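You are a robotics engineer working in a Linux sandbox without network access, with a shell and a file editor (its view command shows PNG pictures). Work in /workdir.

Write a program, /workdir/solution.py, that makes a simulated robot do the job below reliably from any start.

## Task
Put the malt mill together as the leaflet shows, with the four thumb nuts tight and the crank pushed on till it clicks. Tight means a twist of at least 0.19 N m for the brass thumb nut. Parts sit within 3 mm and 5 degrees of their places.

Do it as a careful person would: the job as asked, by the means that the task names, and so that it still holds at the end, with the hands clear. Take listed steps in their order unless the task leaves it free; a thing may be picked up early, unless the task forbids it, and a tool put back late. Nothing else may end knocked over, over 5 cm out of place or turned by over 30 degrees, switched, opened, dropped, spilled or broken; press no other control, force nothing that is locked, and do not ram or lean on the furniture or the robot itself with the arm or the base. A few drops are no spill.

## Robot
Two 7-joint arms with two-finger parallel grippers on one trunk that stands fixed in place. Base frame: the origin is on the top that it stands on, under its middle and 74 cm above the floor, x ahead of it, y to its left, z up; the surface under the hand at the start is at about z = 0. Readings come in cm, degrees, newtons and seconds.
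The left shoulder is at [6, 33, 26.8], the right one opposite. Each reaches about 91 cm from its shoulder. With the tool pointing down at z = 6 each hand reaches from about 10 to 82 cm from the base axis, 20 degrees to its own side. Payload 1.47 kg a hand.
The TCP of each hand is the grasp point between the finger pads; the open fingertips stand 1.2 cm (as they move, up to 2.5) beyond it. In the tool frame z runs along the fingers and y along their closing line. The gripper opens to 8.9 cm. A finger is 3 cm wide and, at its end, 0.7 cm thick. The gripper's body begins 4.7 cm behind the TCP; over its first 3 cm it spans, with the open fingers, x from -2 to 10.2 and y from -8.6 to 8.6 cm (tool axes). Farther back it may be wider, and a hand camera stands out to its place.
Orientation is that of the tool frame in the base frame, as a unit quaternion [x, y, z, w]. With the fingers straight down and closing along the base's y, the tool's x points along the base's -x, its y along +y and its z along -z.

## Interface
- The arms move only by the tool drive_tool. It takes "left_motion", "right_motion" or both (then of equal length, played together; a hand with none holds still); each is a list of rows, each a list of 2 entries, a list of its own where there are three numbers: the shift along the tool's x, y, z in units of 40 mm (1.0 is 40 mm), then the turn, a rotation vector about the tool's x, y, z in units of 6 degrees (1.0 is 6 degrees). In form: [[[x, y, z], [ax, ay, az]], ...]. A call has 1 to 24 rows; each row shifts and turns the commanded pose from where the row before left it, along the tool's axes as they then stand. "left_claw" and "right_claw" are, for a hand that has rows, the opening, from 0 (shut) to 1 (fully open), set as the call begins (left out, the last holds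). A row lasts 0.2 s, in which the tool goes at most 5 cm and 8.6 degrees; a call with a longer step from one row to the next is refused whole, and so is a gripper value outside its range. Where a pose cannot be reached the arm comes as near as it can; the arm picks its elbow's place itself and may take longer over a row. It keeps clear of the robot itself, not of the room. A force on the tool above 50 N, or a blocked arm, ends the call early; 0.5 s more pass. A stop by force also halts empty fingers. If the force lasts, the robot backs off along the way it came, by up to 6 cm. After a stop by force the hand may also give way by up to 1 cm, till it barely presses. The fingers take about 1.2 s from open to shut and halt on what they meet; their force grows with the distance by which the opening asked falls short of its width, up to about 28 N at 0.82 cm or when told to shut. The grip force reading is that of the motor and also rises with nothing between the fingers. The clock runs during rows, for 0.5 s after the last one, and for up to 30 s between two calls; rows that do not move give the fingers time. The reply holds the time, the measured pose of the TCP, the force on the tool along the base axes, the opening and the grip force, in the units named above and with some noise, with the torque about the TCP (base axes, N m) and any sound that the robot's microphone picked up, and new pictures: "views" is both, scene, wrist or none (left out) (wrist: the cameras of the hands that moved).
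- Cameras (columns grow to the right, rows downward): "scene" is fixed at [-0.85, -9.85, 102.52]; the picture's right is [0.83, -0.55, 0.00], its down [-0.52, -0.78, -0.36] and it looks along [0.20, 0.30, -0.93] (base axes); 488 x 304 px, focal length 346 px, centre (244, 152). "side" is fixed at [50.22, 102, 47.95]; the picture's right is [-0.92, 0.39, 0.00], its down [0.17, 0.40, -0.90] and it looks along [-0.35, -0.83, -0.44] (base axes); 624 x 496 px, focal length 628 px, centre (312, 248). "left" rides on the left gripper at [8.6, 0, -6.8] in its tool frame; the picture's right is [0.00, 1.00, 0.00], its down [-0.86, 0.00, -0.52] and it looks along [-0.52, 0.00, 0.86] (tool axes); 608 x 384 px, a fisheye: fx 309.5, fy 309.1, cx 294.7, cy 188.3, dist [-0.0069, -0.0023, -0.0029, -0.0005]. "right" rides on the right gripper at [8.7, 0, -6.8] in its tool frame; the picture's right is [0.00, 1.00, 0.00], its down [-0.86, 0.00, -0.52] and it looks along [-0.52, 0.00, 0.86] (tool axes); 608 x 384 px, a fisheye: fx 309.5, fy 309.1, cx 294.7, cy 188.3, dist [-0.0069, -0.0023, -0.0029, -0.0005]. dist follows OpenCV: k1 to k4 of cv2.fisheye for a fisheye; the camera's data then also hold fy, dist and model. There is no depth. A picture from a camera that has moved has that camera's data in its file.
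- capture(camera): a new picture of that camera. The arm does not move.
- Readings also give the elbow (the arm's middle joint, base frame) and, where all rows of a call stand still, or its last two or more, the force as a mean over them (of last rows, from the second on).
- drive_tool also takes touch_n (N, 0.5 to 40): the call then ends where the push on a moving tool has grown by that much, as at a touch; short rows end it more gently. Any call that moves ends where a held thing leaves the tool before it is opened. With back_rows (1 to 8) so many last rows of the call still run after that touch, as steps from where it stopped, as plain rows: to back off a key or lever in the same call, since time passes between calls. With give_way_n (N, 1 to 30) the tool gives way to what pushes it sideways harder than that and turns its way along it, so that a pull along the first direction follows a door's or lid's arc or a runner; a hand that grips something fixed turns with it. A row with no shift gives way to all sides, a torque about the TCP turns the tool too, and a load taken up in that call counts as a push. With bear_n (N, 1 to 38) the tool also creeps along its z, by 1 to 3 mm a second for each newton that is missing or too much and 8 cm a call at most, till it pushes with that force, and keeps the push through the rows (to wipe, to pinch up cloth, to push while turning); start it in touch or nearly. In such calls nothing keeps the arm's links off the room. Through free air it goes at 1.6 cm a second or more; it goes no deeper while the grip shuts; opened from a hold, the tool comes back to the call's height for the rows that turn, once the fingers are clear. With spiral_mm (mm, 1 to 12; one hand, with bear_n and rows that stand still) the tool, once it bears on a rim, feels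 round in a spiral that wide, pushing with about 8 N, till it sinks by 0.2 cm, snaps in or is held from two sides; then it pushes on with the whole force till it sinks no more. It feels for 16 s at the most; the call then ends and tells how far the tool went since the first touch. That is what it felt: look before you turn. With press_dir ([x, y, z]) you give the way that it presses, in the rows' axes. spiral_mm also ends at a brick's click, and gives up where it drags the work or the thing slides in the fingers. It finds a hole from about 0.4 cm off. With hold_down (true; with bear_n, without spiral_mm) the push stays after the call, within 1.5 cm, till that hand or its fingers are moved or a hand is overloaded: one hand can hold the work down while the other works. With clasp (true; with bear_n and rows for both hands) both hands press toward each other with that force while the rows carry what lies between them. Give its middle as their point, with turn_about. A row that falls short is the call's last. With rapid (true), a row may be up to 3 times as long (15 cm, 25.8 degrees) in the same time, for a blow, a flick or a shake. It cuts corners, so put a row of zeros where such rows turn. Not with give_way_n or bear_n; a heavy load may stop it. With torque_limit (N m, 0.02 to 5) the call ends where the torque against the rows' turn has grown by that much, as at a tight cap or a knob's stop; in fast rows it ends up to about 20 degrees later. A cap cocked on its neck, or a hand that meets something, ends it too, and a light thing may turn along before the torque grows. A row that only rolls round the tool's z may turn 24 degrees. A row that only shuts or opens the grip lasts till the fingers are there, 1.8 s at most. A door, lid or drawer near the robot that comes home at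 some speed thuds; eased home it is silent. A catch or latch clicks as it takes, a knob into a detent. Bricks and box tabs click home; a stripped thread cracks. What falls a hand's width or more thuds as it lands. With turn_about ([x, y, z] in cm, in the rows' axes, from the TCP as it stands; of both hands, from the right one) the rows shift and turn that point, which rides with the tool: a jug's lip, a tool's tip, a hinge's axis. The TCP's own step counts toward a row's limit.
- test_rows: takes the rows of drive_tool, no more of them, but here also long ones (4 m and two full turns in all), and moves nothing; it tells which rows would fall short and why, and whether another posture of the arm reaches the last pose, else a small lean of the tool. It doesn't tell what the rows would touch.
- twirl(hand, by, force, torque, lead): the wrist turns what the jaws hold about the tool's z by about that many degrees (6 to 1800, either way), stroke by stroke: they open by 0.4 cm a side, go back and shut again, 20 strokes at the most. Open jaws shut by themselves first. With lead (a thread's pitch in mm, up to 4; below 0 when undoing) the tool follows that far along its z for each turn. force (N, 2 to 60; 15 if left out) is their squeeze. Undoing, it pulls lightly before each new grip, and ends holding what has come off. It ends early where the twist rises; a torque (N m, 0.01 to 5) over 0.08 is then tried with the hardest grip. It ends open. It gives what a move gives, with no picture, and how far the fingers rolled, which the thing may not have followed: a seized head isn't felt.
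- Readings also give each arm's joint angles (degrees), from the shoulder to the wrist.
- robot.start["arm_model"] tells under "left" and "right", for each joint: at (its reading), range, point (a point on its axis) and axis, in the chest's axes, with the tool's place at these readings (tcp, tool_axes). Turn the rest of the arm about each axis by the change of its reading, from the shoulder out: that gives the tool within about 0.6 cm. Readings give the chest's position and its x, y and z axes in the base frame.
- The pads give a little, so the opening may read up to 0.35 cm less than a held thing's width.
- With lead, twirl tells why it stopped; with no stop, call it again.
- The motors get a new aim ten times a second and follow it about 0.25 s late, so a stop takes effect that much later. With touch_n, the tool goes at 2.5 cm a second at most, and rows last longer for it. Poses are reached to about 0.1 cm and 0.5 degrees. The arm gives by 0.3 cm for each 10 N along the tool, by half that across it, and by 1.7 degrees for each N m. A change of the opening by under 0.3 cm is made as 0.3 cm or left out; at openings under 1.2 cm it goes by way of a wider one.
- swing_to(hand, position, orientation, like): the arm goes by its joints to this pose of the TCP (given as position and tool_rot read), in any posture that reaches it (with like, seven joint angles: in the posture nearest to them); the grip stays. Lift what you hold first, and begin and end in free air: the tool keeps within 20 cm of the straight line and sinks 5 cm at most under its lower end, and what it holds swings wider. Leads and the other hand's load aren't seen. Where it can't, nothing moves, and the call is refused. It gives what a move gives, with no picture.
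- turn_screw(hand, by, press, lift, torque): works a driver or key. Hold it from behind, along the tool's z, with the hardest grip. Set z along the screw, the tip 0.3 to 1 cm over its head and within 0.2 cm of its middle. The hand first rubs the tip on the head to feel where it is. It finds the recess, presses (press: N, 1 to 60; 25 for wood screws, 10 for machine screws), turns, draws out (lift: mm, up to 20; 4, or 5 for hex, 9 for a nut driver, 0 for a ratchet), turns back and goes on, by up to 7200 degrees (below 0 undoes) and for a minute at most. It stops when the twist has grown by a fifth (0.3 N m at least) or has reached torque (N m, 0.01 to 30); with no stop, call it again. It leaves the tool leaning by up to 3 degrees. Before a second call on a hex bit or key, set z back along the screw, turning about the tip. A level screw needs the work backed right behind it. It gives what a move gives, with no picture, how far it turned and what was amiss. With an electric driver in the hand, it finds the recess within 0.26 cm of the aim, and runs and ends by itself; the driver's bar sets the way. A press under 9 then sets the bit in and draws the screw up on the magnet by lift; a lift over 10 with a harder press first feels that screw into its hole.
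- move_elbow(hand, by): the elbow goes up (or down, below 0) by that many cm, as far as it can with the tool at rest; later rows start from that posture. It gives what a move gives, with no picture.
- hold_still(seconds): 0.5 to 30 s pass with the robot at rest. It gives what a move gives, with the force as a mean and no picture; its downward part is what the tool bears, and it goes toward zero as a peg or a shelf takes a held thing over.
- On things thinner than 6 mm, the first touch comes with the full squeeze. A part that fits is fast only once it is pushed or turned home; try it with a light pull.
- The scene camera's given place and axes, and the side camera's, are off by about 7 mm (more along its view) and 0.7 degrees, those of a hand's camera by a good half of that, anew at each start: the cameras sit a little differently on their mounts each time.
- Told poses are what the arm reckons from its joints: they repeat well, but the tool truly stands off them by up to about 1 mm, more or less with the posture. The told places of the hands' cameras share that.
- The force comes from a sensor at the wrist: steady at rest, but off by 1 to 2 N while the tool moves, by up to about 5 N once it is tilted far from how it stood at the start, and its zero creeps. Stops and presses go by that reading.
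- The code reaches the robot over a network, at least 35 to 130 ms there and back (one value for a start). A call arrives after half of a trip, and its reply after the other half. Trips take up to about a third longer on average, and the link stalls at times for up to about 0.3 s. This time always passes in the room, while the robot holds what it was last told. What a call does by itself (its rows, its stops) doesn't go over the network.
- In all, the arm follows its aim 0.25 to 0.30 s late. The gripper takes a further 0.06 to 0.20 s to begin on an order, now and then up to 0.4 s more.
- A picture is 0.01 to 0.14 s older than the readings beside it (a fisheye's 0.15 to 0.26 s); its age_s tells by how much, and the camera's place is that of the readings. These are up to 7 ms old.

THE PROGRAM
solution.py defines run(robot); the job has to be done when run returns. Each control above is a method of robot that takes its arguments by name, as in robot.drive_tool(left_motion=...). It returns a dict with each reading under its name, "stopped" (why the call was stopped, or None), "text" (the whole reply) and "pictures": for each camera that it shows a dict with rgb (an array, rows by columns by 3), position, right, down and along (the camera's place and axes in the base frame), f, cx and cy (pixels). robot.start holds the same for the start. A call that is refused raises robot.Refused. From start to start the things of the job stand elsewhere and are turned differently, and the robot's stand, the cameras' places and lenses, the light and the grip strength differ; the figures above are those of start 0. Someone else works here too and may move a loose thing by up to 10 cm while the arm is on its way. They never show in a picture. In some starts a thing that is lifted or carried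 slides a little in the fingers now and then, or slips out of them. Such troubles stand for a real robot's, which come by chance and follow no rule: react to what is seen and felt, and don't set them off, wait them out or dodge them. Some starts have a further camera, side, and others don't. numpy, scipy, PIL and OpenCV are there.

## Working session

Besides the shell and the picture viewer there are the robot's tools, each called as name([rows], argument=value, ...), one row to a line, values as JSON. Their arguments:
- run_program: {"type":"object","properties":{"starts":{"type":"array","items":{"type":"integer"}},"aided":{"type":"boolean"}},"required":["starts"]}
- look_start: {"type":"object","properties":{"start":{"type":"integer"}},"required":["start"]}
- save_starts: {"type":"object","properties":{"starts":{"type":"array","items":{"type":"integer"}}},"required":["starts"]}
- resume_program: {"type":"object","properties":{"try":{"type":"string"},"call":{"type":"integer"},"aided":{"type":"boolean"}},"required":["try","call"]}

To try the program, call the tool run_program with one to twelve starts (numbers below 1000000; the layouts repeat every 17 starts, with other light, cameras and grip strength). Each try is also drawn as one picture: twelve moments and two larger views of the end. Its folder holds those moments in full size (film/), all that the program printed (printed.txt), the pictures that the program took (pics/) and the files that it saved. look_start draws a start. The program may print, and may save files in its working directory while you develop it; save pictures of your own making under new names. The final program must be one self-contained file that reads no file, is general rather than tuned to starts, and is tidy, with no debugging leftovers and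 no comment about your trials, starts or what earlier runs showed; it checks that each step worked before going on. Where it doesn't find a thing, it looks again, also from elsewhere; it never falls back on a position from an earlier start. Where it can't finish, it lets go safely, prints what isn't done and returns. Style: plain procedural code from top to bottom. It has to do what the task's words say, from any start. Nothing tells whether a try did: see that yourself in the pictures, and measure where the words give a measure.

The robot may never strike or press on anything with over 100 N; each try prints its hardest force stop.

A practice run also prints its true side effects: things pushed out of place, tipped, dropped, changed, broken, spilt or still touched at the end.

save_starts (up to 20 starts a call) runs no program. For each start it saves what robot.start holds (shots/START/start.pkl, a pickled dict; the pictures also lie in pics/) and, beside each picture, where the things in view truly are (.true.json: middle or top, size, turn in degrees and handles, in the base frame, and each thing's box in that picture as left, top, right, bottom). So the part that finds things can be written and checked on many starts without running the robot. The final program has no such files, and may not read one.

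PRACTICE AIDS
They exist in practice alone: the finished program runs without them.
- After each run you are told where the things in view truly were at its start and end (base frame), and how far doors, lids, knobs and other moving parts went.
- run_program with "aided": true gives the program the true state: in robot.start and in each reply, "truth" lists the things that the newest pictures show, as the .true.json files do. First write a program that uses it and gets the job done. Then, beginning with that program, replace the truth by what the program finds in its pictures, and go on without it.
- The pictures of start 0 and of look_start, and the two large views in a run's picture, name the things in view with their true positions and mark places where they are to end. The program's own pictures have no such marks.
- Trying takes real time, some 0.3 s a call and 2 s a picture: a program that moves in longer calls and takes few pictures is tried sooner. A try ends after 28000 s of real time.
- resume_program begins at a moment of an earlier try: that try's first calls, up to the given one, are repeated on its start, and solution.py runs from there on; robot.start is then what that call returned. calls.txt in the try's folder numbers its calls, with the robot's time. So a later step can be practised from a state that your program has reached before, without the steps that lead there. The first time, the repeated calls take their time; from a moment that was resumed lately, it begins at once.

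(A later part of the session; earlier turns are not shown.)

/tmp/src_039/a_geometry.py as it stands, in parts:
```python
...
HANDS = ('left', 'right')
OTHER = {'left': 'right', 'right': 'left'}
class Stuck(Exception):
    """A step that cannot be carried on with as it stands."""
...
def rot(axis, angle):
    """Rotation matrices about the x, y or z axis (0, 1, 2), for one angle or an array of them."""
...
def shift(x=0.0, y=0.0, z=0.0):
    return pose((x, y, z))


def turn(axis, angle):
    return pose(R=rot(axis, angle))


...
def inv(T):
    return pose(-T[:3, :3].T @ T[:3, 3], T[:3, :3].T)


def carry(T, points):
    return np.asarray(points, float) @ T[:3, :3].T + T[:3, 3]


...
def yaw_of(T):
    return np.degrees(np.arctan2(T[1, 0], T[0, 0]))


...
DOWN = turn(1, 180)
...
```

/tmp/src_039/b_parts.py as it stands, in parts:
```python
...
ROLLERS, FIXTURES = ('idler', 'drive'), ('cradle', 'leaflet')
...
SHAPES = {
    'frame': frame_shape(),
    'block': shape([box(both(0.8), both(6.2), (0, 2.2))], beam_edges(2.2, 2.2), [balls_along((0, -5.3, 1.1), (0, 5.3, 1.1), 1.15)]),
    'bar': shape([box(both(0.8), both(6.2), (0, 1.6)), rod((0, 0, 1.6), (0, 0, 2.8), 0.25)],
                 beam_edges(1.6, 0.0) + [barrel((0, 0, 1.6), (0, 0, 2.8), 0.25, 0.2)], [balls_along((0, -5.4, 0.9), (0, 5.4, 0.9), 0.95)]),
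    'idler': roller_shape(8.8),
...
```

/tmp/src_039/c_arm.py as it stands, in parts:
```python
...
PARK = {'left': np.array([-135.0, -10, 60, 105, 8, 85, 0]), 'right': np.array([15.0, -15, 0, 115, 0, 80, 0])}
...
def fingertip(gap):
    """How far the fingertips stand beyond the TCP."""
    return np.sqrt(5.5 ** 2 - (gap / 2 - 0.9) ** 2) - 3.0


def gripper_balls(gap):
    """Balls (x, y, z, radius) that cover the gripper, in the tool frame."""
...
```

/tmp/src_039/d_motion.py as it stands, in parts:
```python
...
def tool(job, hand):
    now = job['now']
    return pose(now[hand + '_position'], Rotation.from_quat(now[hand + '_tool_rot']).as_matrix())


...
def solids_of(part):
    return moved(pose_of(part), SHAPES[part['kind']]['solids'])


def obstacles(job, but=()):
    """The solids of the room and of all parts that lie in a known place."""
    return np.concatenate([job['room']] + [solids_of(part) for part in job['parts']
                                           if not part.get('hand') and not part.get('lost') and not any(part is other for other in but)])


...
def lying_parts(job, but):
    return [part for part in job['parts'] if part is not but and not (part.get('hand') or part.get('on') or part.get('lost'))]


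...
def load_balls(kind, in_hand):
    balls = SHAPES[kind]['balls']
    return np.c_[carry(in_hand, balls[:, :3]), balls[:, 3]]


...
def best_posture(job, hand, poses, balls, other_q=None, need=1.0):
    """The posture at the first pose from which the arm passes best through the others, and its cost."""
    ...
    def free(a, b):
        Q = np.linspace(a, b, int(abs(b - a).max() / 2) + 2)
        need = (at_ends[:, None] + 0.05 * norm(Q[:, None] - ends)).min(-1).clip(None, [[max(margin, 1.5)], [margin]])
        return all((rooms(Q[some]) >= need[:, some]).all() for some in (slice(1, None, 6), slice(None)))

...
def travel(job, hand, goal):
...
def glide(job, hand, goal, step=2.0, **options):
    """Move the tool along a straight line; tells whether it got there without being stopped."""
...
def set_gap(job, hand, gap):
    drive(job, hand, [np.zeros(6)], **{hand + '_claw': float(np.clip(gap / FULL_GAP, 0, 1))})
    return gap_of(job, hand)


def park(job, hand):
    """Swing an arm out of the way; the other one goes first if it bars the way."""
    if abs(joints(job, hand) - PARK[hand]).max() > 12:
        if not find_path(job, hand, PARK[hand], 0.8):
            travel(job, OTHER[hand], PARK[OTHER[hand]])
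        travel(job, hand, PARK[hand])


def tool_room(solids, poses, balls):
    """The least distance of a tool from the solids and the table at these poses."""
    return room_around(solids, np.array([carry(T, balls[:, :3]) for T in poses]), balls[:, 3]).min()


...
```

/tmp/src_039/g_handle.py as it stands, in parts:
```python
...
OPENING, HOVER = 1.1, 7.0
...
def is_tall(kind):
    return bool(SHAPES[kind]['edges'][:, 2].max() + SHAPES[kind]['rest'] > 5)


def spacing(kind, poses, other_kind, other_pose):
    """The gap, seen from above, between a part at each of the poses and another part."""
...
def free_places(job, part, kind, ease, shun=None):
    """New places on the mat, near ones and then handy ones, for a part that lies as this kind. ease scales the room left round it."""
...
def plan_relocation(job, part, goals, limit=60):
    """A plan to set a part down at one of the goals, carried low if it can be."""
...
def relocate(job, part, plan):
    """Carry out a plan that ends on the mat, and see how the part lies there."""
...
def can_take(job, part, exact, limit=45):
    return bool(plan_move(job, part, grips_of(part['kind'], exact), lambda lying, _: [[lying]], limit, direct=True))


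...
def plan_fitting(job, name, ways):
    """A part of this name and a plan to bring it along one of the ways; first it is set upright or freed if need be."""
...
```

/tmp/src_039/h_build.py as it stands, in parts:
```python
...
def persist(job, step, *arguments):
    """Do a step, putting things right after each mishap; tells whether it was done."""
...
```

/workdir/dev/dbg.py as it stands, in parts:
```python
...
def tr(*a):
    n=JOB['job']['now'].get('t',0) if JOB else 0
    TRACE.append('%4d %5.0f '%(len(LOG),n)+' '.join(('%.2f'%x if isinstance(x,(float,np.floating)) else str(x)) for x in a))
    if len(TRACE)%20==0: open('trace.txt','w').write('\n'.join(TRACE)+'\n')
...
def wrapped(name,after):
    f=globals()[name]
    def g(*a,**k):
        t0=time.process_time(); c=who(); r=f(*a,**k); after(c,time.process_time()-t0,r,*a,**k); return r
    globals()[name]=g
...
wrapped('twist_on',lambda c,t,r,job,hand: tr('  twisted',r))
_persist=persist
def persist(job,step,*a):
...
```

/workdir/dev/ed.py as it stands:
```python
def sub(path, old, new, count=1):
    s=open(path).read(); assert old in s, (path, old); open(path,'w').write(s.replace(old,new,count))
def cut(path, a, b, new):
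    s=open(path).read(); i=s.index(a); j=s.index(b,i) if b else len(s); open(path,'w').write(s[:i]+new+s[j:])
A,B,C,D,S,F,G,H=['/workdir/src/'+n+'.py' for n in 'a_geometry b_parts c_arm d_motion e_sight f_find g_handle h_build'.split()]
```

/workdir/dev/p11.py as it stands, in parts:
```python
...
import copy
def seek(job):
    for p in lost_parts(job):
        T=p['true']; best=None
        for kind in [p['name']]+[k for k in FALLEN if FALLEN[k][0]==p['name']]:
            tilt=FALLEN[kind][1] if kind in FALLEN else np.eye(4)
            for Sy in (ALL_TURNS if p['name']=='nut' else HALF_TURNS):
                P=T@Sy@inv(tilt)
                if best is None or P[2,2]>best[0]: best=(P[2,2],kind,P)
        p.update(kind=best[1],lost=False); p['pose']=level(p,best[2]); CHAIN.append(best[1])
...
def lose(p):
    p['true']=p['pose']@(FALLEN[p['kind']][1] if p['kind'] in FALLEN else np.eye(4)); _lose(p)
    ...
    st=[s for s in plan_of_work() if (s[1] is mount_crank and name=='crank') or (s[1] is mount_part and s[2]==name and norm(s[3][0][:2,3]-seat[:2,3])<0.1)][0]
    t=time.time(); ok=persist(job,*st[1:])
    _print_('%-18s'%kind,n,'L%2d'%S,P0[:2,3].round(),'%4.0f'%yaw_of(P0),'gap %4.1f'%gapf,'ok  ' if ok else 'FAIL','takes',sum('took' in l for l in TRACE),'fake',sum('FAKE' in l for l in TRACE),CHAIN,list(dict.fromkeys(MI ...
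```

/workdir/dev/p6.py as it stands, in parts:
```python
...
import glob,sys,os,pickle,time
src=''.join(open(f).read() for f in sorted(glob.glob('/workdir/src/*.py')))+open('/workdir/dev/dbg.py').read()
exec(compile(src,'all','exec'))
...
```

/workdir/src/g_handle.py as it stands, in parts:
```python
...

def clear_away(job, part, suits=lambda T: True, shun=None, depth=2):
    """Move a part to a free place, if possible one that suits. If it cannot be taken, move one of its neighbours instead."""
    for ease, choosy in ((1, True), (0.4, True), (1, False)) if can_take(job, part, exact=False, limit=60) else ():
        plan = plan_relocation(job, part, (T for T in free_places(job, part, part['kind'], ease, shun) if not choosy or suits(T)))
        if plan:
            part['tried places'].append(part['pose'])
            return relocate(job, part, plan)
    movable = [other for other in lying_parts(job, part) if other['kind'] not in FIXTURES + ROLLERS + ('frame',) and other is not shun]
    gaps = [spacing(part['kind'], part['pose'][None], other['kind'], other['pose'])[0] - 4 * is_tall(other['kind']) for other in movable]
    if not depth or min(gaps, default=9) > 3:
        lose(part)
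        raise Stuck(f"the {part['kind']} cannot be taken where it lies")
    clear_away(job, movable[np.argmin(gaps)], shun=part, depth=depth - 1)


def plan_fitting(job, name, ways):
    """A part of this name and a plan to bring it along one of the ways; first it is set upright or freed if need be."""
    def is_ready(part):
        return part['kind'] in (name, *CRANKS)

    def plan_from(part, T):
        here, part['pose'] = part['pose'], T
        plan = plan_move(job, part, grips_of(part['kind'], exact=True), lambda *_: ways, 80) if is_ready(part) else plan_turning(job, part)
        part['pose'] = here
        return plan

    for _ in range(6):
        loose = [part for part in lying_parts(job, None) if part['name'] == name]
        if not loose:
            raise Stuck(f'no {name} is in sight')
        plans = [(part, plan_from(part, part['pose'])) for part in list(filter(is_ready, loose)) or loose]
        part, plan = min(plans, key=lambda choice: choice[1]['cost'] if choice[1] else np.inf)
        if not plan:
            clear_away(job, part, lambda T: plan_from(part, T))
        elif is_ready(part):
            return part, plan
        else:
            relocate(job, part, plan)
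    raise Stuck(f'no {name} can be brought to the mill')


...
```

```bash
cd /workdir && pkill -f p11.py; sed -i 's/^def seek(job):/def seek(job,place=None):/' dev/p7.py dev/p10.py dev/p11.py; python3 - <<'E'
exec(open('/workdir/dev/ed.py').read())
sub('dev/p11.py',"    t=time.time(); ok=persist(job,*st[1:])","""    t=time.time(); ok=True
    try: st[1](job,*st[2:])
    except Stuck as e: ok=False; MIS.append(str(e))""")
sub('dev/p11.py',"P0[:2,3].round(),'%4.0f'%yaw_of(P0)","carry(inv(job['frame']['pose']),P0[:3,3])[:2].round(),'%4.0f'%yaw_of(inv(job['frame']['pose'])@P0)")
E
export OMP_NUM_THREADS=1; (timeout 400 python3 dev/p11.py 1 6 block bar 'block on its side' 'bar on its side' idler drive > /tmp/a.txt 2>&1 &); timeout 400 python3 dev/p11.py 2 6 nut 'overturned nut' 'tipped nut' crank > /tmp/b.txt 2>&1; cat /tmp/a.txt /tmp/b.txt | cut -c1-170
```

```text
block              0 L 8 [-6.  9.]  -92 gap  0.8 ok   takes 2 fake 0 [] [] 3s
block              1 L 8 [ -1. -11.]  -98 gap  2.2 FAIL takes 0 fake 0 [] ['the block cannot be taken where it lies'] 36s
block              2 L16 [10.  2.]    7 gap  0.5 FAIL takes 3 fake 0 [] ['the block cannot be taken where it lies'] 18s
block              3 L12 [-12.   0.]    8 gap  2.0 FAIL takes 1 fake 0 [] ['the block cannot be taken where it lies'] 4s
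block              4 L11 [12.  3.]   -7 gap  1.9 ok   takes 1 fake 0 [] [] 0s
block              5 L14 [14.  4.]   28 gap  2.2 ok   takes 1 fake 0 [] [] 1s
bar                0 L 3 [ -3. -12.] -109 gap  1.5 ok   takes 1 fake 0 [] [] 2s
bar                1 L12 [  7. -14.]  154 gap  1.3 FAIL takes 0 fake 0 [] ['the bar cannot be taken where it lies'] 0s
bar                2 L11 [-15.   9.]   72 gap  0.6 ok   takes 1 fake 0 [] [] 1s
bar                3 L 4 [ -1. -11.]  110 gap  0.3 ok   takes 2 fake 0 [] [] 8s
bar                4 L11 [-4. 11.]   67 gap  0.0 ok   takes 1 fake 0 [] [] 0s
bar                5 L16 [-5. 16.] -155 gap  2.3 ok   takes 1 fake 0 [] [] 0s
block on its side  0 L16 [-10.   9.]   92 gap  1.0 ok   takes 3 fake 1 ['block on end', 'block'] [] 4s
block on its side  1 L 9 [-14.  -2.] -115 gap  0.6 ok   takes 4 fake 3 ['block on end', 'block'] [] 10s
block on its side  2 L 8 [ -4. -12.] -154 gap  2.2 ok   takes 5 fake 0 ['block on end', 'block'] [] 12s
block on its side  3 L 4 [ -1. -15.]   86 gap  1.2 ok   takes 4 fake 1 ['block on end', 'block'] [] 7s
block on its side  4 L 4 [-14.  -2.]  134 gap  0.8 ok   takes 3 fake 0 ['block on end', 'block'] [] 4s
block on its side  5 L 1 [-8. 10.]   25 gap  1.5 ok   takes 3 fake 0 ['block on end', 'block'] [] 4s
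bar on its side    0 L 0 [-14.   0.]  -73 gap  2.1 ok   takes 4 fake 0 ['bar on end', 'bar'] [] 6s
bar on its side    1 L 3 [-12.  -5.]  142 gap  0.4 FAIL takes 0 fake 0 [] ['the bar cannot be taken where it lies'] 1s
bar on its side    2 L15 [  9. -12.] -122 gap  2.1 ok   takes 3 fake 0 ['bar on end', 'bar'] [] 4s
bar on its side    3 L13 [-5. 14.]  -76 gap  0.7 ok   takes 4 fake 0 ['bar on end', 'bar'] [] 7s
bar on its side    4 L14 [11.  9.] -116 gap  0.1 ok   takes 3 fake 0 ['bar on end', 'bar'] [] 4s
bar on its side    5 L12 [ -3. -12.]  156 gap  1.5 ok   takes 4 fake 2 ['bar on end', 'bar'] [] 8s
idler              0 L 4 [ -9. -16.] -130 gap  1.2 ok   takes 1 fake 0 [] [] 1s
idler              1 L 3 [ -6. -15.]  113 gap  0.4 ok   takes 1 fake 0 [] [] 1s
idler              2 L16 [  2. -16.]  113 gap  0.6 ok   takes 1 fake 0 [] [] 0s
nut                0 L14 [-1. 10.]  -45 gap  1.0 ok   takes 2 fake 0 [] [] 4s
nut                1 L 4 [-10.   8.]    6 gap  0.7 ok   takes 2 fake 0 [] [] 7s
nut                2 L10 [-11.  -5.]  131 gap  1.1 FAIL takes 0 fake 0 [] ['the nut cannot be taken where it lies'] 1s
nut                3 L10 [-7. -9.]   59 gap  0.2 ok   takes 2 fake 0 [] [] 8s
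nut                4 L 6 [ -3. -10.]   62 gap  1.3 ok   takes 2 fake 0 [] [] 7s
nut                5 L 7 [-8.  9.]   87 gap  0.1 ok   takes 2 fake 0 [] [] 3s
overturned nut     0 L11 [ 7. -9.]  -91 gap  0.4 FAIL takes 0 fake 0 [] ['the nut cannot be taken where it lies'] 1s
overturned nut     1 L 3 [ -3. -10.]  -34 gap  0.8 ok   takes 4 fake 1 ['nut on its rim', 'nut'] [] 9s
overturned nut     2 L 6 [ 1. 10.]  115 gap  1.2 ok   takes 5 fake 0 ['nut on its rim', 'nut'] [] 24s
overturned nut     3 L16 [-10.   9.]  -45 gap  0.9 ok   takes 4 fake 0 ['nut on its rim', 'nut'] [] 9s
overturned nut     4 L14 [11.  8.]   98 gap  1.3 ok   takes 4 fake 0 ['nut on its rim', 'nut'] [] 15s
overturned nut     5 L15 [-8. 11.] -105 gap  2.1 ok   takes 5 fake 0 ['nut on its rim', 'nut'] [] 23s
tipped nut         0 L 0 [-11.  -7.]  120 gap  1.5 ok   takes 2 fake 0 ['nut'] [] 4s
tipped nut         1 L 1 [2. 9.]    5 gap  0.3 ok   takes 3 fake 0 ['nut'] [] 8s
tipped nut         2 L 2 [-10.   3.] -121 gap  0.2 FAIL takes 0 fake 0 [] ['the nut cannot be taken where it lies'] 2s
tipped nut         3 L 0 [-11.  -5.]  148 gap  1.9 ok   takes 2 fake 0 ['nut'] [] 2s
tipped nut         4 L 9 [11. -2.]  -31 gap  2.2 ok   takes 2 fake 0 ['nut'] [] 3s
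tipped nut         5 L15 [10. -7.]  -27 gap  1.0 ok   takes 2 fake 0 ['nut'] [] 2s
crank              0 L 4 [-13.  -2.]   33 gap  0.4 FAIL takes 0 fake 0 [] ['the crank cannot be taken where it lies'] 0s
crank              1 L12 [-7. 12.]  -45 gap  2.4 ok   takes 2 fake 0 [] [] 5s
crank              2 L 8 [-10. -11.]  136 gap  2.2 ok   takes 2 fake 0 [] [] 5s
crank              3 L13 [22.  3.]  150 gap  1.7 ok   takes 2 fake 0 [] [] 5s
crank              4 L12 [3. 9.]   94 gap  0.7 ok   takes 1 fake 0 [] [] 2s
crank              5 L10 [ 1. 11.]  -44 gap  0.7 ok   takes 1 fake 0 [] [] 1s
```

```bash
cd /workdir && cp -r src /tmp/src_040b && python3 - <<'E'
exec(open('/workdir/dev/ed.py').read())
cut(G,'def clear_away(','def plan_fitting(','''def plan_push(job, part, heading, track):
    """The best hand, posture and way for the shut fingers to come down behind a part and push it along a track, or None."""
    fingers, others, choices = gripper_balls(0), obstacles(job, [part]), []
    middle = load_balls(part['kind'], part['pose'])[:, :2].mean(0)
    bottom = part['pose'][2, 3] - SHAPES[part['kind']]['rest']
    for aside, ahead, spin in itertools.product((0, -20, 20, -40, 40), (0, -25, 25), (90, 270)):
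        T = turn(2, heading) @ turn(0, aside) @ turn(1, ahead) @ turn(2, spin) @ DOWN @ shift(z=-fingertip(0))
        T = shift(*middle, max(bottom, 0) + 0.25 - (carry(T, fingers[:, :3])[:, 2] - fingers[:, 3]).min()) @ T
        while tool_room(solids_of(part), [T @ shift(z=-back) for back in (0, 2, 4)], fingers) < 0.4:
            T = shift(*rot(2, heading) @ (-0.3, 0, 0)) @ T
        if tool_room(others, [T @ shift(z=-back) for back in (2, 4, HOVER)] + [S @ T for S in track], fingers) > 0.2:
            way = [T @ shift(z=-HOVER), T, track[-1] @ T, track[-2] @ T, track[-2] @ T @ shift(z=-HOVER)]
            for hand in HANDS:
                posture, cost = best_posture(job, hand, way, fingers, PARK[OTHER[hand]])
                choices += [(cost + (abs(aside) + abs(ahead)) / 4, hand, posture, way)] * (posture is not None)
    return min(choices, key=lambda choice: choice[0])[1:] if choices else None


def nudge(job, part):
    """Push a part along the mat to where it can be taken, and look for it there."""
    here, others = part['pose'], obstacles(job, [part])
    for length, heading in itertools.product((4, 8, 12), range(0, 360, 30)):
        track = [shift(*rot(2, heading) @ (distance, 0, 0)) for distance in range(length + 2)]
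        part['pose'] = track[length] @ here
        helps = (part['pose'][0, 3] > min(here[0, 3], 8) and tool_room(others, track[1:], load_balls(part['kind'], here)) > -0.2
                 and can_take(job, part, exact=False))
        part['pose'] = here
        plan = helps and plan_push(job, part, heading, track)
        if plan:
            hand, posture, way = plan
            park(job, OTHER[hand])
            set_gap(job, hand, 0)
            travel(job, hand, posture)
            if all(glide(job, hand, T, step=0.5, touch_n=8) for T in way[1:4]):
                part['pose'] = track[length] @ here
            glide(job, hand, tool(job, hand) @ shift(z=-HOVER))
            lose(part)
            return seek(job)
    lose(part)
    raise Stuck(f"the {part['name']} cannot be taken where it lies")


def clear_away(job, part, suits=lambda T: True, shun=None, depth=2):
    """Move a part to a free place, if possible one that suits. If it cannot be taken, move a neighbour instead, or push it free."""
    for ease, choosy in ((1, True), (0.4, True), (1, False)) if can_take(job, part, exact=False, limit=60) else ():
        plan = plan_relocation(job, part, (T for T in free_places(job, part, part['kind'], ease, shun) if not choosy or suits(T)))
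        if plan:
            part['tried places'].append(part['pose'])
            return relocate(job, part, plan)
    movable = [other for other in lying_parts(job, part) if other['kind'] not in FIXTURES + ROLLERS + ('frame',) and other is not shun]
    gaps = [spacing(part['kind'], part['pose'][None], other['kind'], other['pose'])[0] - 4 * is_tall(other['kind']) for other in movable]
    if not depth or min(gaps, default=9) > 3:
        return nudge(job, part)
    clear_away(job, movable[np.argmin(gaps)], shun=part, depth=depth - 1)


''')
sub('dev/dbg.py',"_persist=persist","wrapped('plan_push',lambda c,t,r,job,part,heading,track: tr('  push',part['kind'],part['pose'][:3,3],heading,len(track)-2,r and (r[0],r[2][1][:3,3],r[2][1][:3,2]),'%.1fs'%t))\n_persist=persist")
sub('dev/p11.py',"'fake',sum(","'pushes',sum('push' in l and 'None' not in l for l in TRACE),'fake',sum(")
E
export OMP_NUM_THREADS=1; (timeout 560 python3 dev/p11.py 1 6 block bar 'block on its side' 'bar on its side' > /tmp/a.txt 2>&1 &); timeout 560 python3 dev/p11.py 2 6 nut 'overturned nut' 'tipped nut' crank > /tmp/b.txt 2>&1; cat /tmp/a.txt /tmp/b.txt | grep -v "ok .* pushes 0" | cut -c1-170; wc -l /tmp/a.txt /tmp/b.txt
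```

```text
block              1 L 8 [ -1. -11.]  -98 gap  2.2 FAIL takes 0 pushes 0 fake 0 [] ['the block cannot be taken where it lies'] 38s
block              2 L16 [10.  2.]    7 gap  0.5 FAIL takes 3 pushes 0 fake 0 [] ['the block cannot be taken where it lies'] 20s
block              3 L12 [-12.   0.]    8 gap  2.0 FAIL takes 1 pushes 0 fake 0 [] ['the block cannot be taken where it lies'] 12s
bar                1 L12 [  7. -14.]  154 gap  1.3 FAIL takes 0 pushes 0 fake 0 [] ['the bar cannot be taken where it lies'] 2s
bar on its side    1 L 3 [-12.  -5.]  142 gap  0.4 FAIL takes 0 pushes 0 fake 0 [] ['the bar cannot be taken where it lies'] 3s
nut                2 L10 [-11.  -5.]  131 gap  1.1 FAIL takes 0 pushes 0 fake 0 [] ['the nut cannot be taken where it lies'] 79s
overturned nut     0 L11 [ 7. -9.]  -91 gap  0.4 FAIL takes 0 pushes 0 fake 0 [] ['the nut cannot be taken where it lies'] 1s
tipped nut         2 L 2 [-10.   3.] -121 gap  0.2 FAIL takes 0 pushes 0 fake 0 [] ['the nut cannot be taken where it lies'] 46s
crank              0 L 4 [-13.  -2.]   33 gap  0.4 ok   takes 1 pushes 1 fake 0 ['crank'] [] 3s
  24 /tmp/a.txt
  24 /tmp/b.txt
  48 total
```

```bash
cd /workdir; ls; diff -r src /tmp/src_040b | head -150
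```

```text
dev
fake
pics
runs
shots
solution.py
src
start0
v
diff -r src/g_handle.py /tmp/src_040b/g_handle.py
342,383d341
< def plan_push(job, part, heading, track):
<     """The best hand, posture and way for the shut fingers to come down behind a part and push it along a track, or None."""
<     fingers, others, choices = gripper_balls(0), obstacles(job, [part]), []
<     middle = load_balls(part['kind'], part['pose'])[:, :2].mean(0)
<     bottom = part['pose'][2, 3] - SHAPES[part['kind']]['rest']
<     for aside, ahead, spin in itertools.product((0, -20, 20, -40, 40), (0, -25, 25), (90, 270)):
<         T = turn(2, heading) @ turn(0, aside) @ turn(1, ahead) @ turn(2, spin) @ DOWN @ shift(z=-fingertip(0))
<         T = shift(*middle, max(bottom, 0) + 0.25 - (carry(T, fingers[:, :3])[:, 2] - fingers[:, 3]).min()) @ T
<         while tool_room(solids_of(part), [T @ shift(z=-back) for back in (0, 2, 4)], fingers) < 0.4:
<             T = shift(*rot(2, heading) @ (-0.3, 0, 0)) @ T
<         if tool_room(others, [T @ shift(z=-back) for back in (2, 4, HOVER)] + [S @ T for S in track], fingers) > 0.2:
<             way = [T @ shift(z=-HOVER), T, track[-1] @ T, track[-2] @ T, track[-2] @ T @ shift(z=-HOVER)]
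<             for hand in HANDS:
<                 posture, cost = best_posture(job, hand, way, fingers, PARK[OTHER[hand]])
<                 choices += [(cost + (abs(aside) + abs(ahead)) / 4, hand, posture, way)] * (posture is not None)
<     return min(choices, key=lambda choice: choice[0])[1:] if choices else None
< 
< 
< def nudge(job, part):
<     """Push a part along the mat to where it can be taken, and look for it there."""
<     here, others = part['pose'], obstacles(job, [part])
<     for length, heading in itertools.product((4, 8, 12), range(0, 360, 30)):
<         track = [shift(*rot(2, heading) @ (distance, 0, 0)) for distance in range(length + 2)]
<         part['pose'] = track[length] @ here
<         helps = (part['pose'][0, 3] > min(here[0, 3], 8) and tool_room(others, track[1:], load_balls(part['kind'], here)) > -0.2
<                  and can_take(job, part, exact=False))
<         part['pose'] = here
<         plan = helps and plan_push(job, part, heading, track)
<         if plan:
<             hand, posture, way = plan
<             park(job, OTHER[hand])
<             set_gap(job, hand, 0)
<             travel(job, hand, posture)
<             if all(glide(job, hand, T, step=0.5, touch_n=8) for T in way[1:4]):
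<                 part['pose'] = track[length] @ here
<             glide(job, hand, tool(job, hand) @ shift(z=-HOVER))
<             lose(part)
<             return seek(job)
<     lose(part)
<     raise Stuck(f"the {part['name']} cannot be taken where it lies")
< 
< 
385c343
<     """Move a part to a free place, if possible one that suits. If it cannot be taken, move a neighbour instead, or push it free."""
---
>     """Move a part to a free place, if possible one that suits. If it cannot be taken, move one of its neighbours instead."""
394c352,353
<         return nudge(job, part)
---
>         lose(part)
>         raise Stuck(f"the {part['kind']} cannot be taken where it lies")
```

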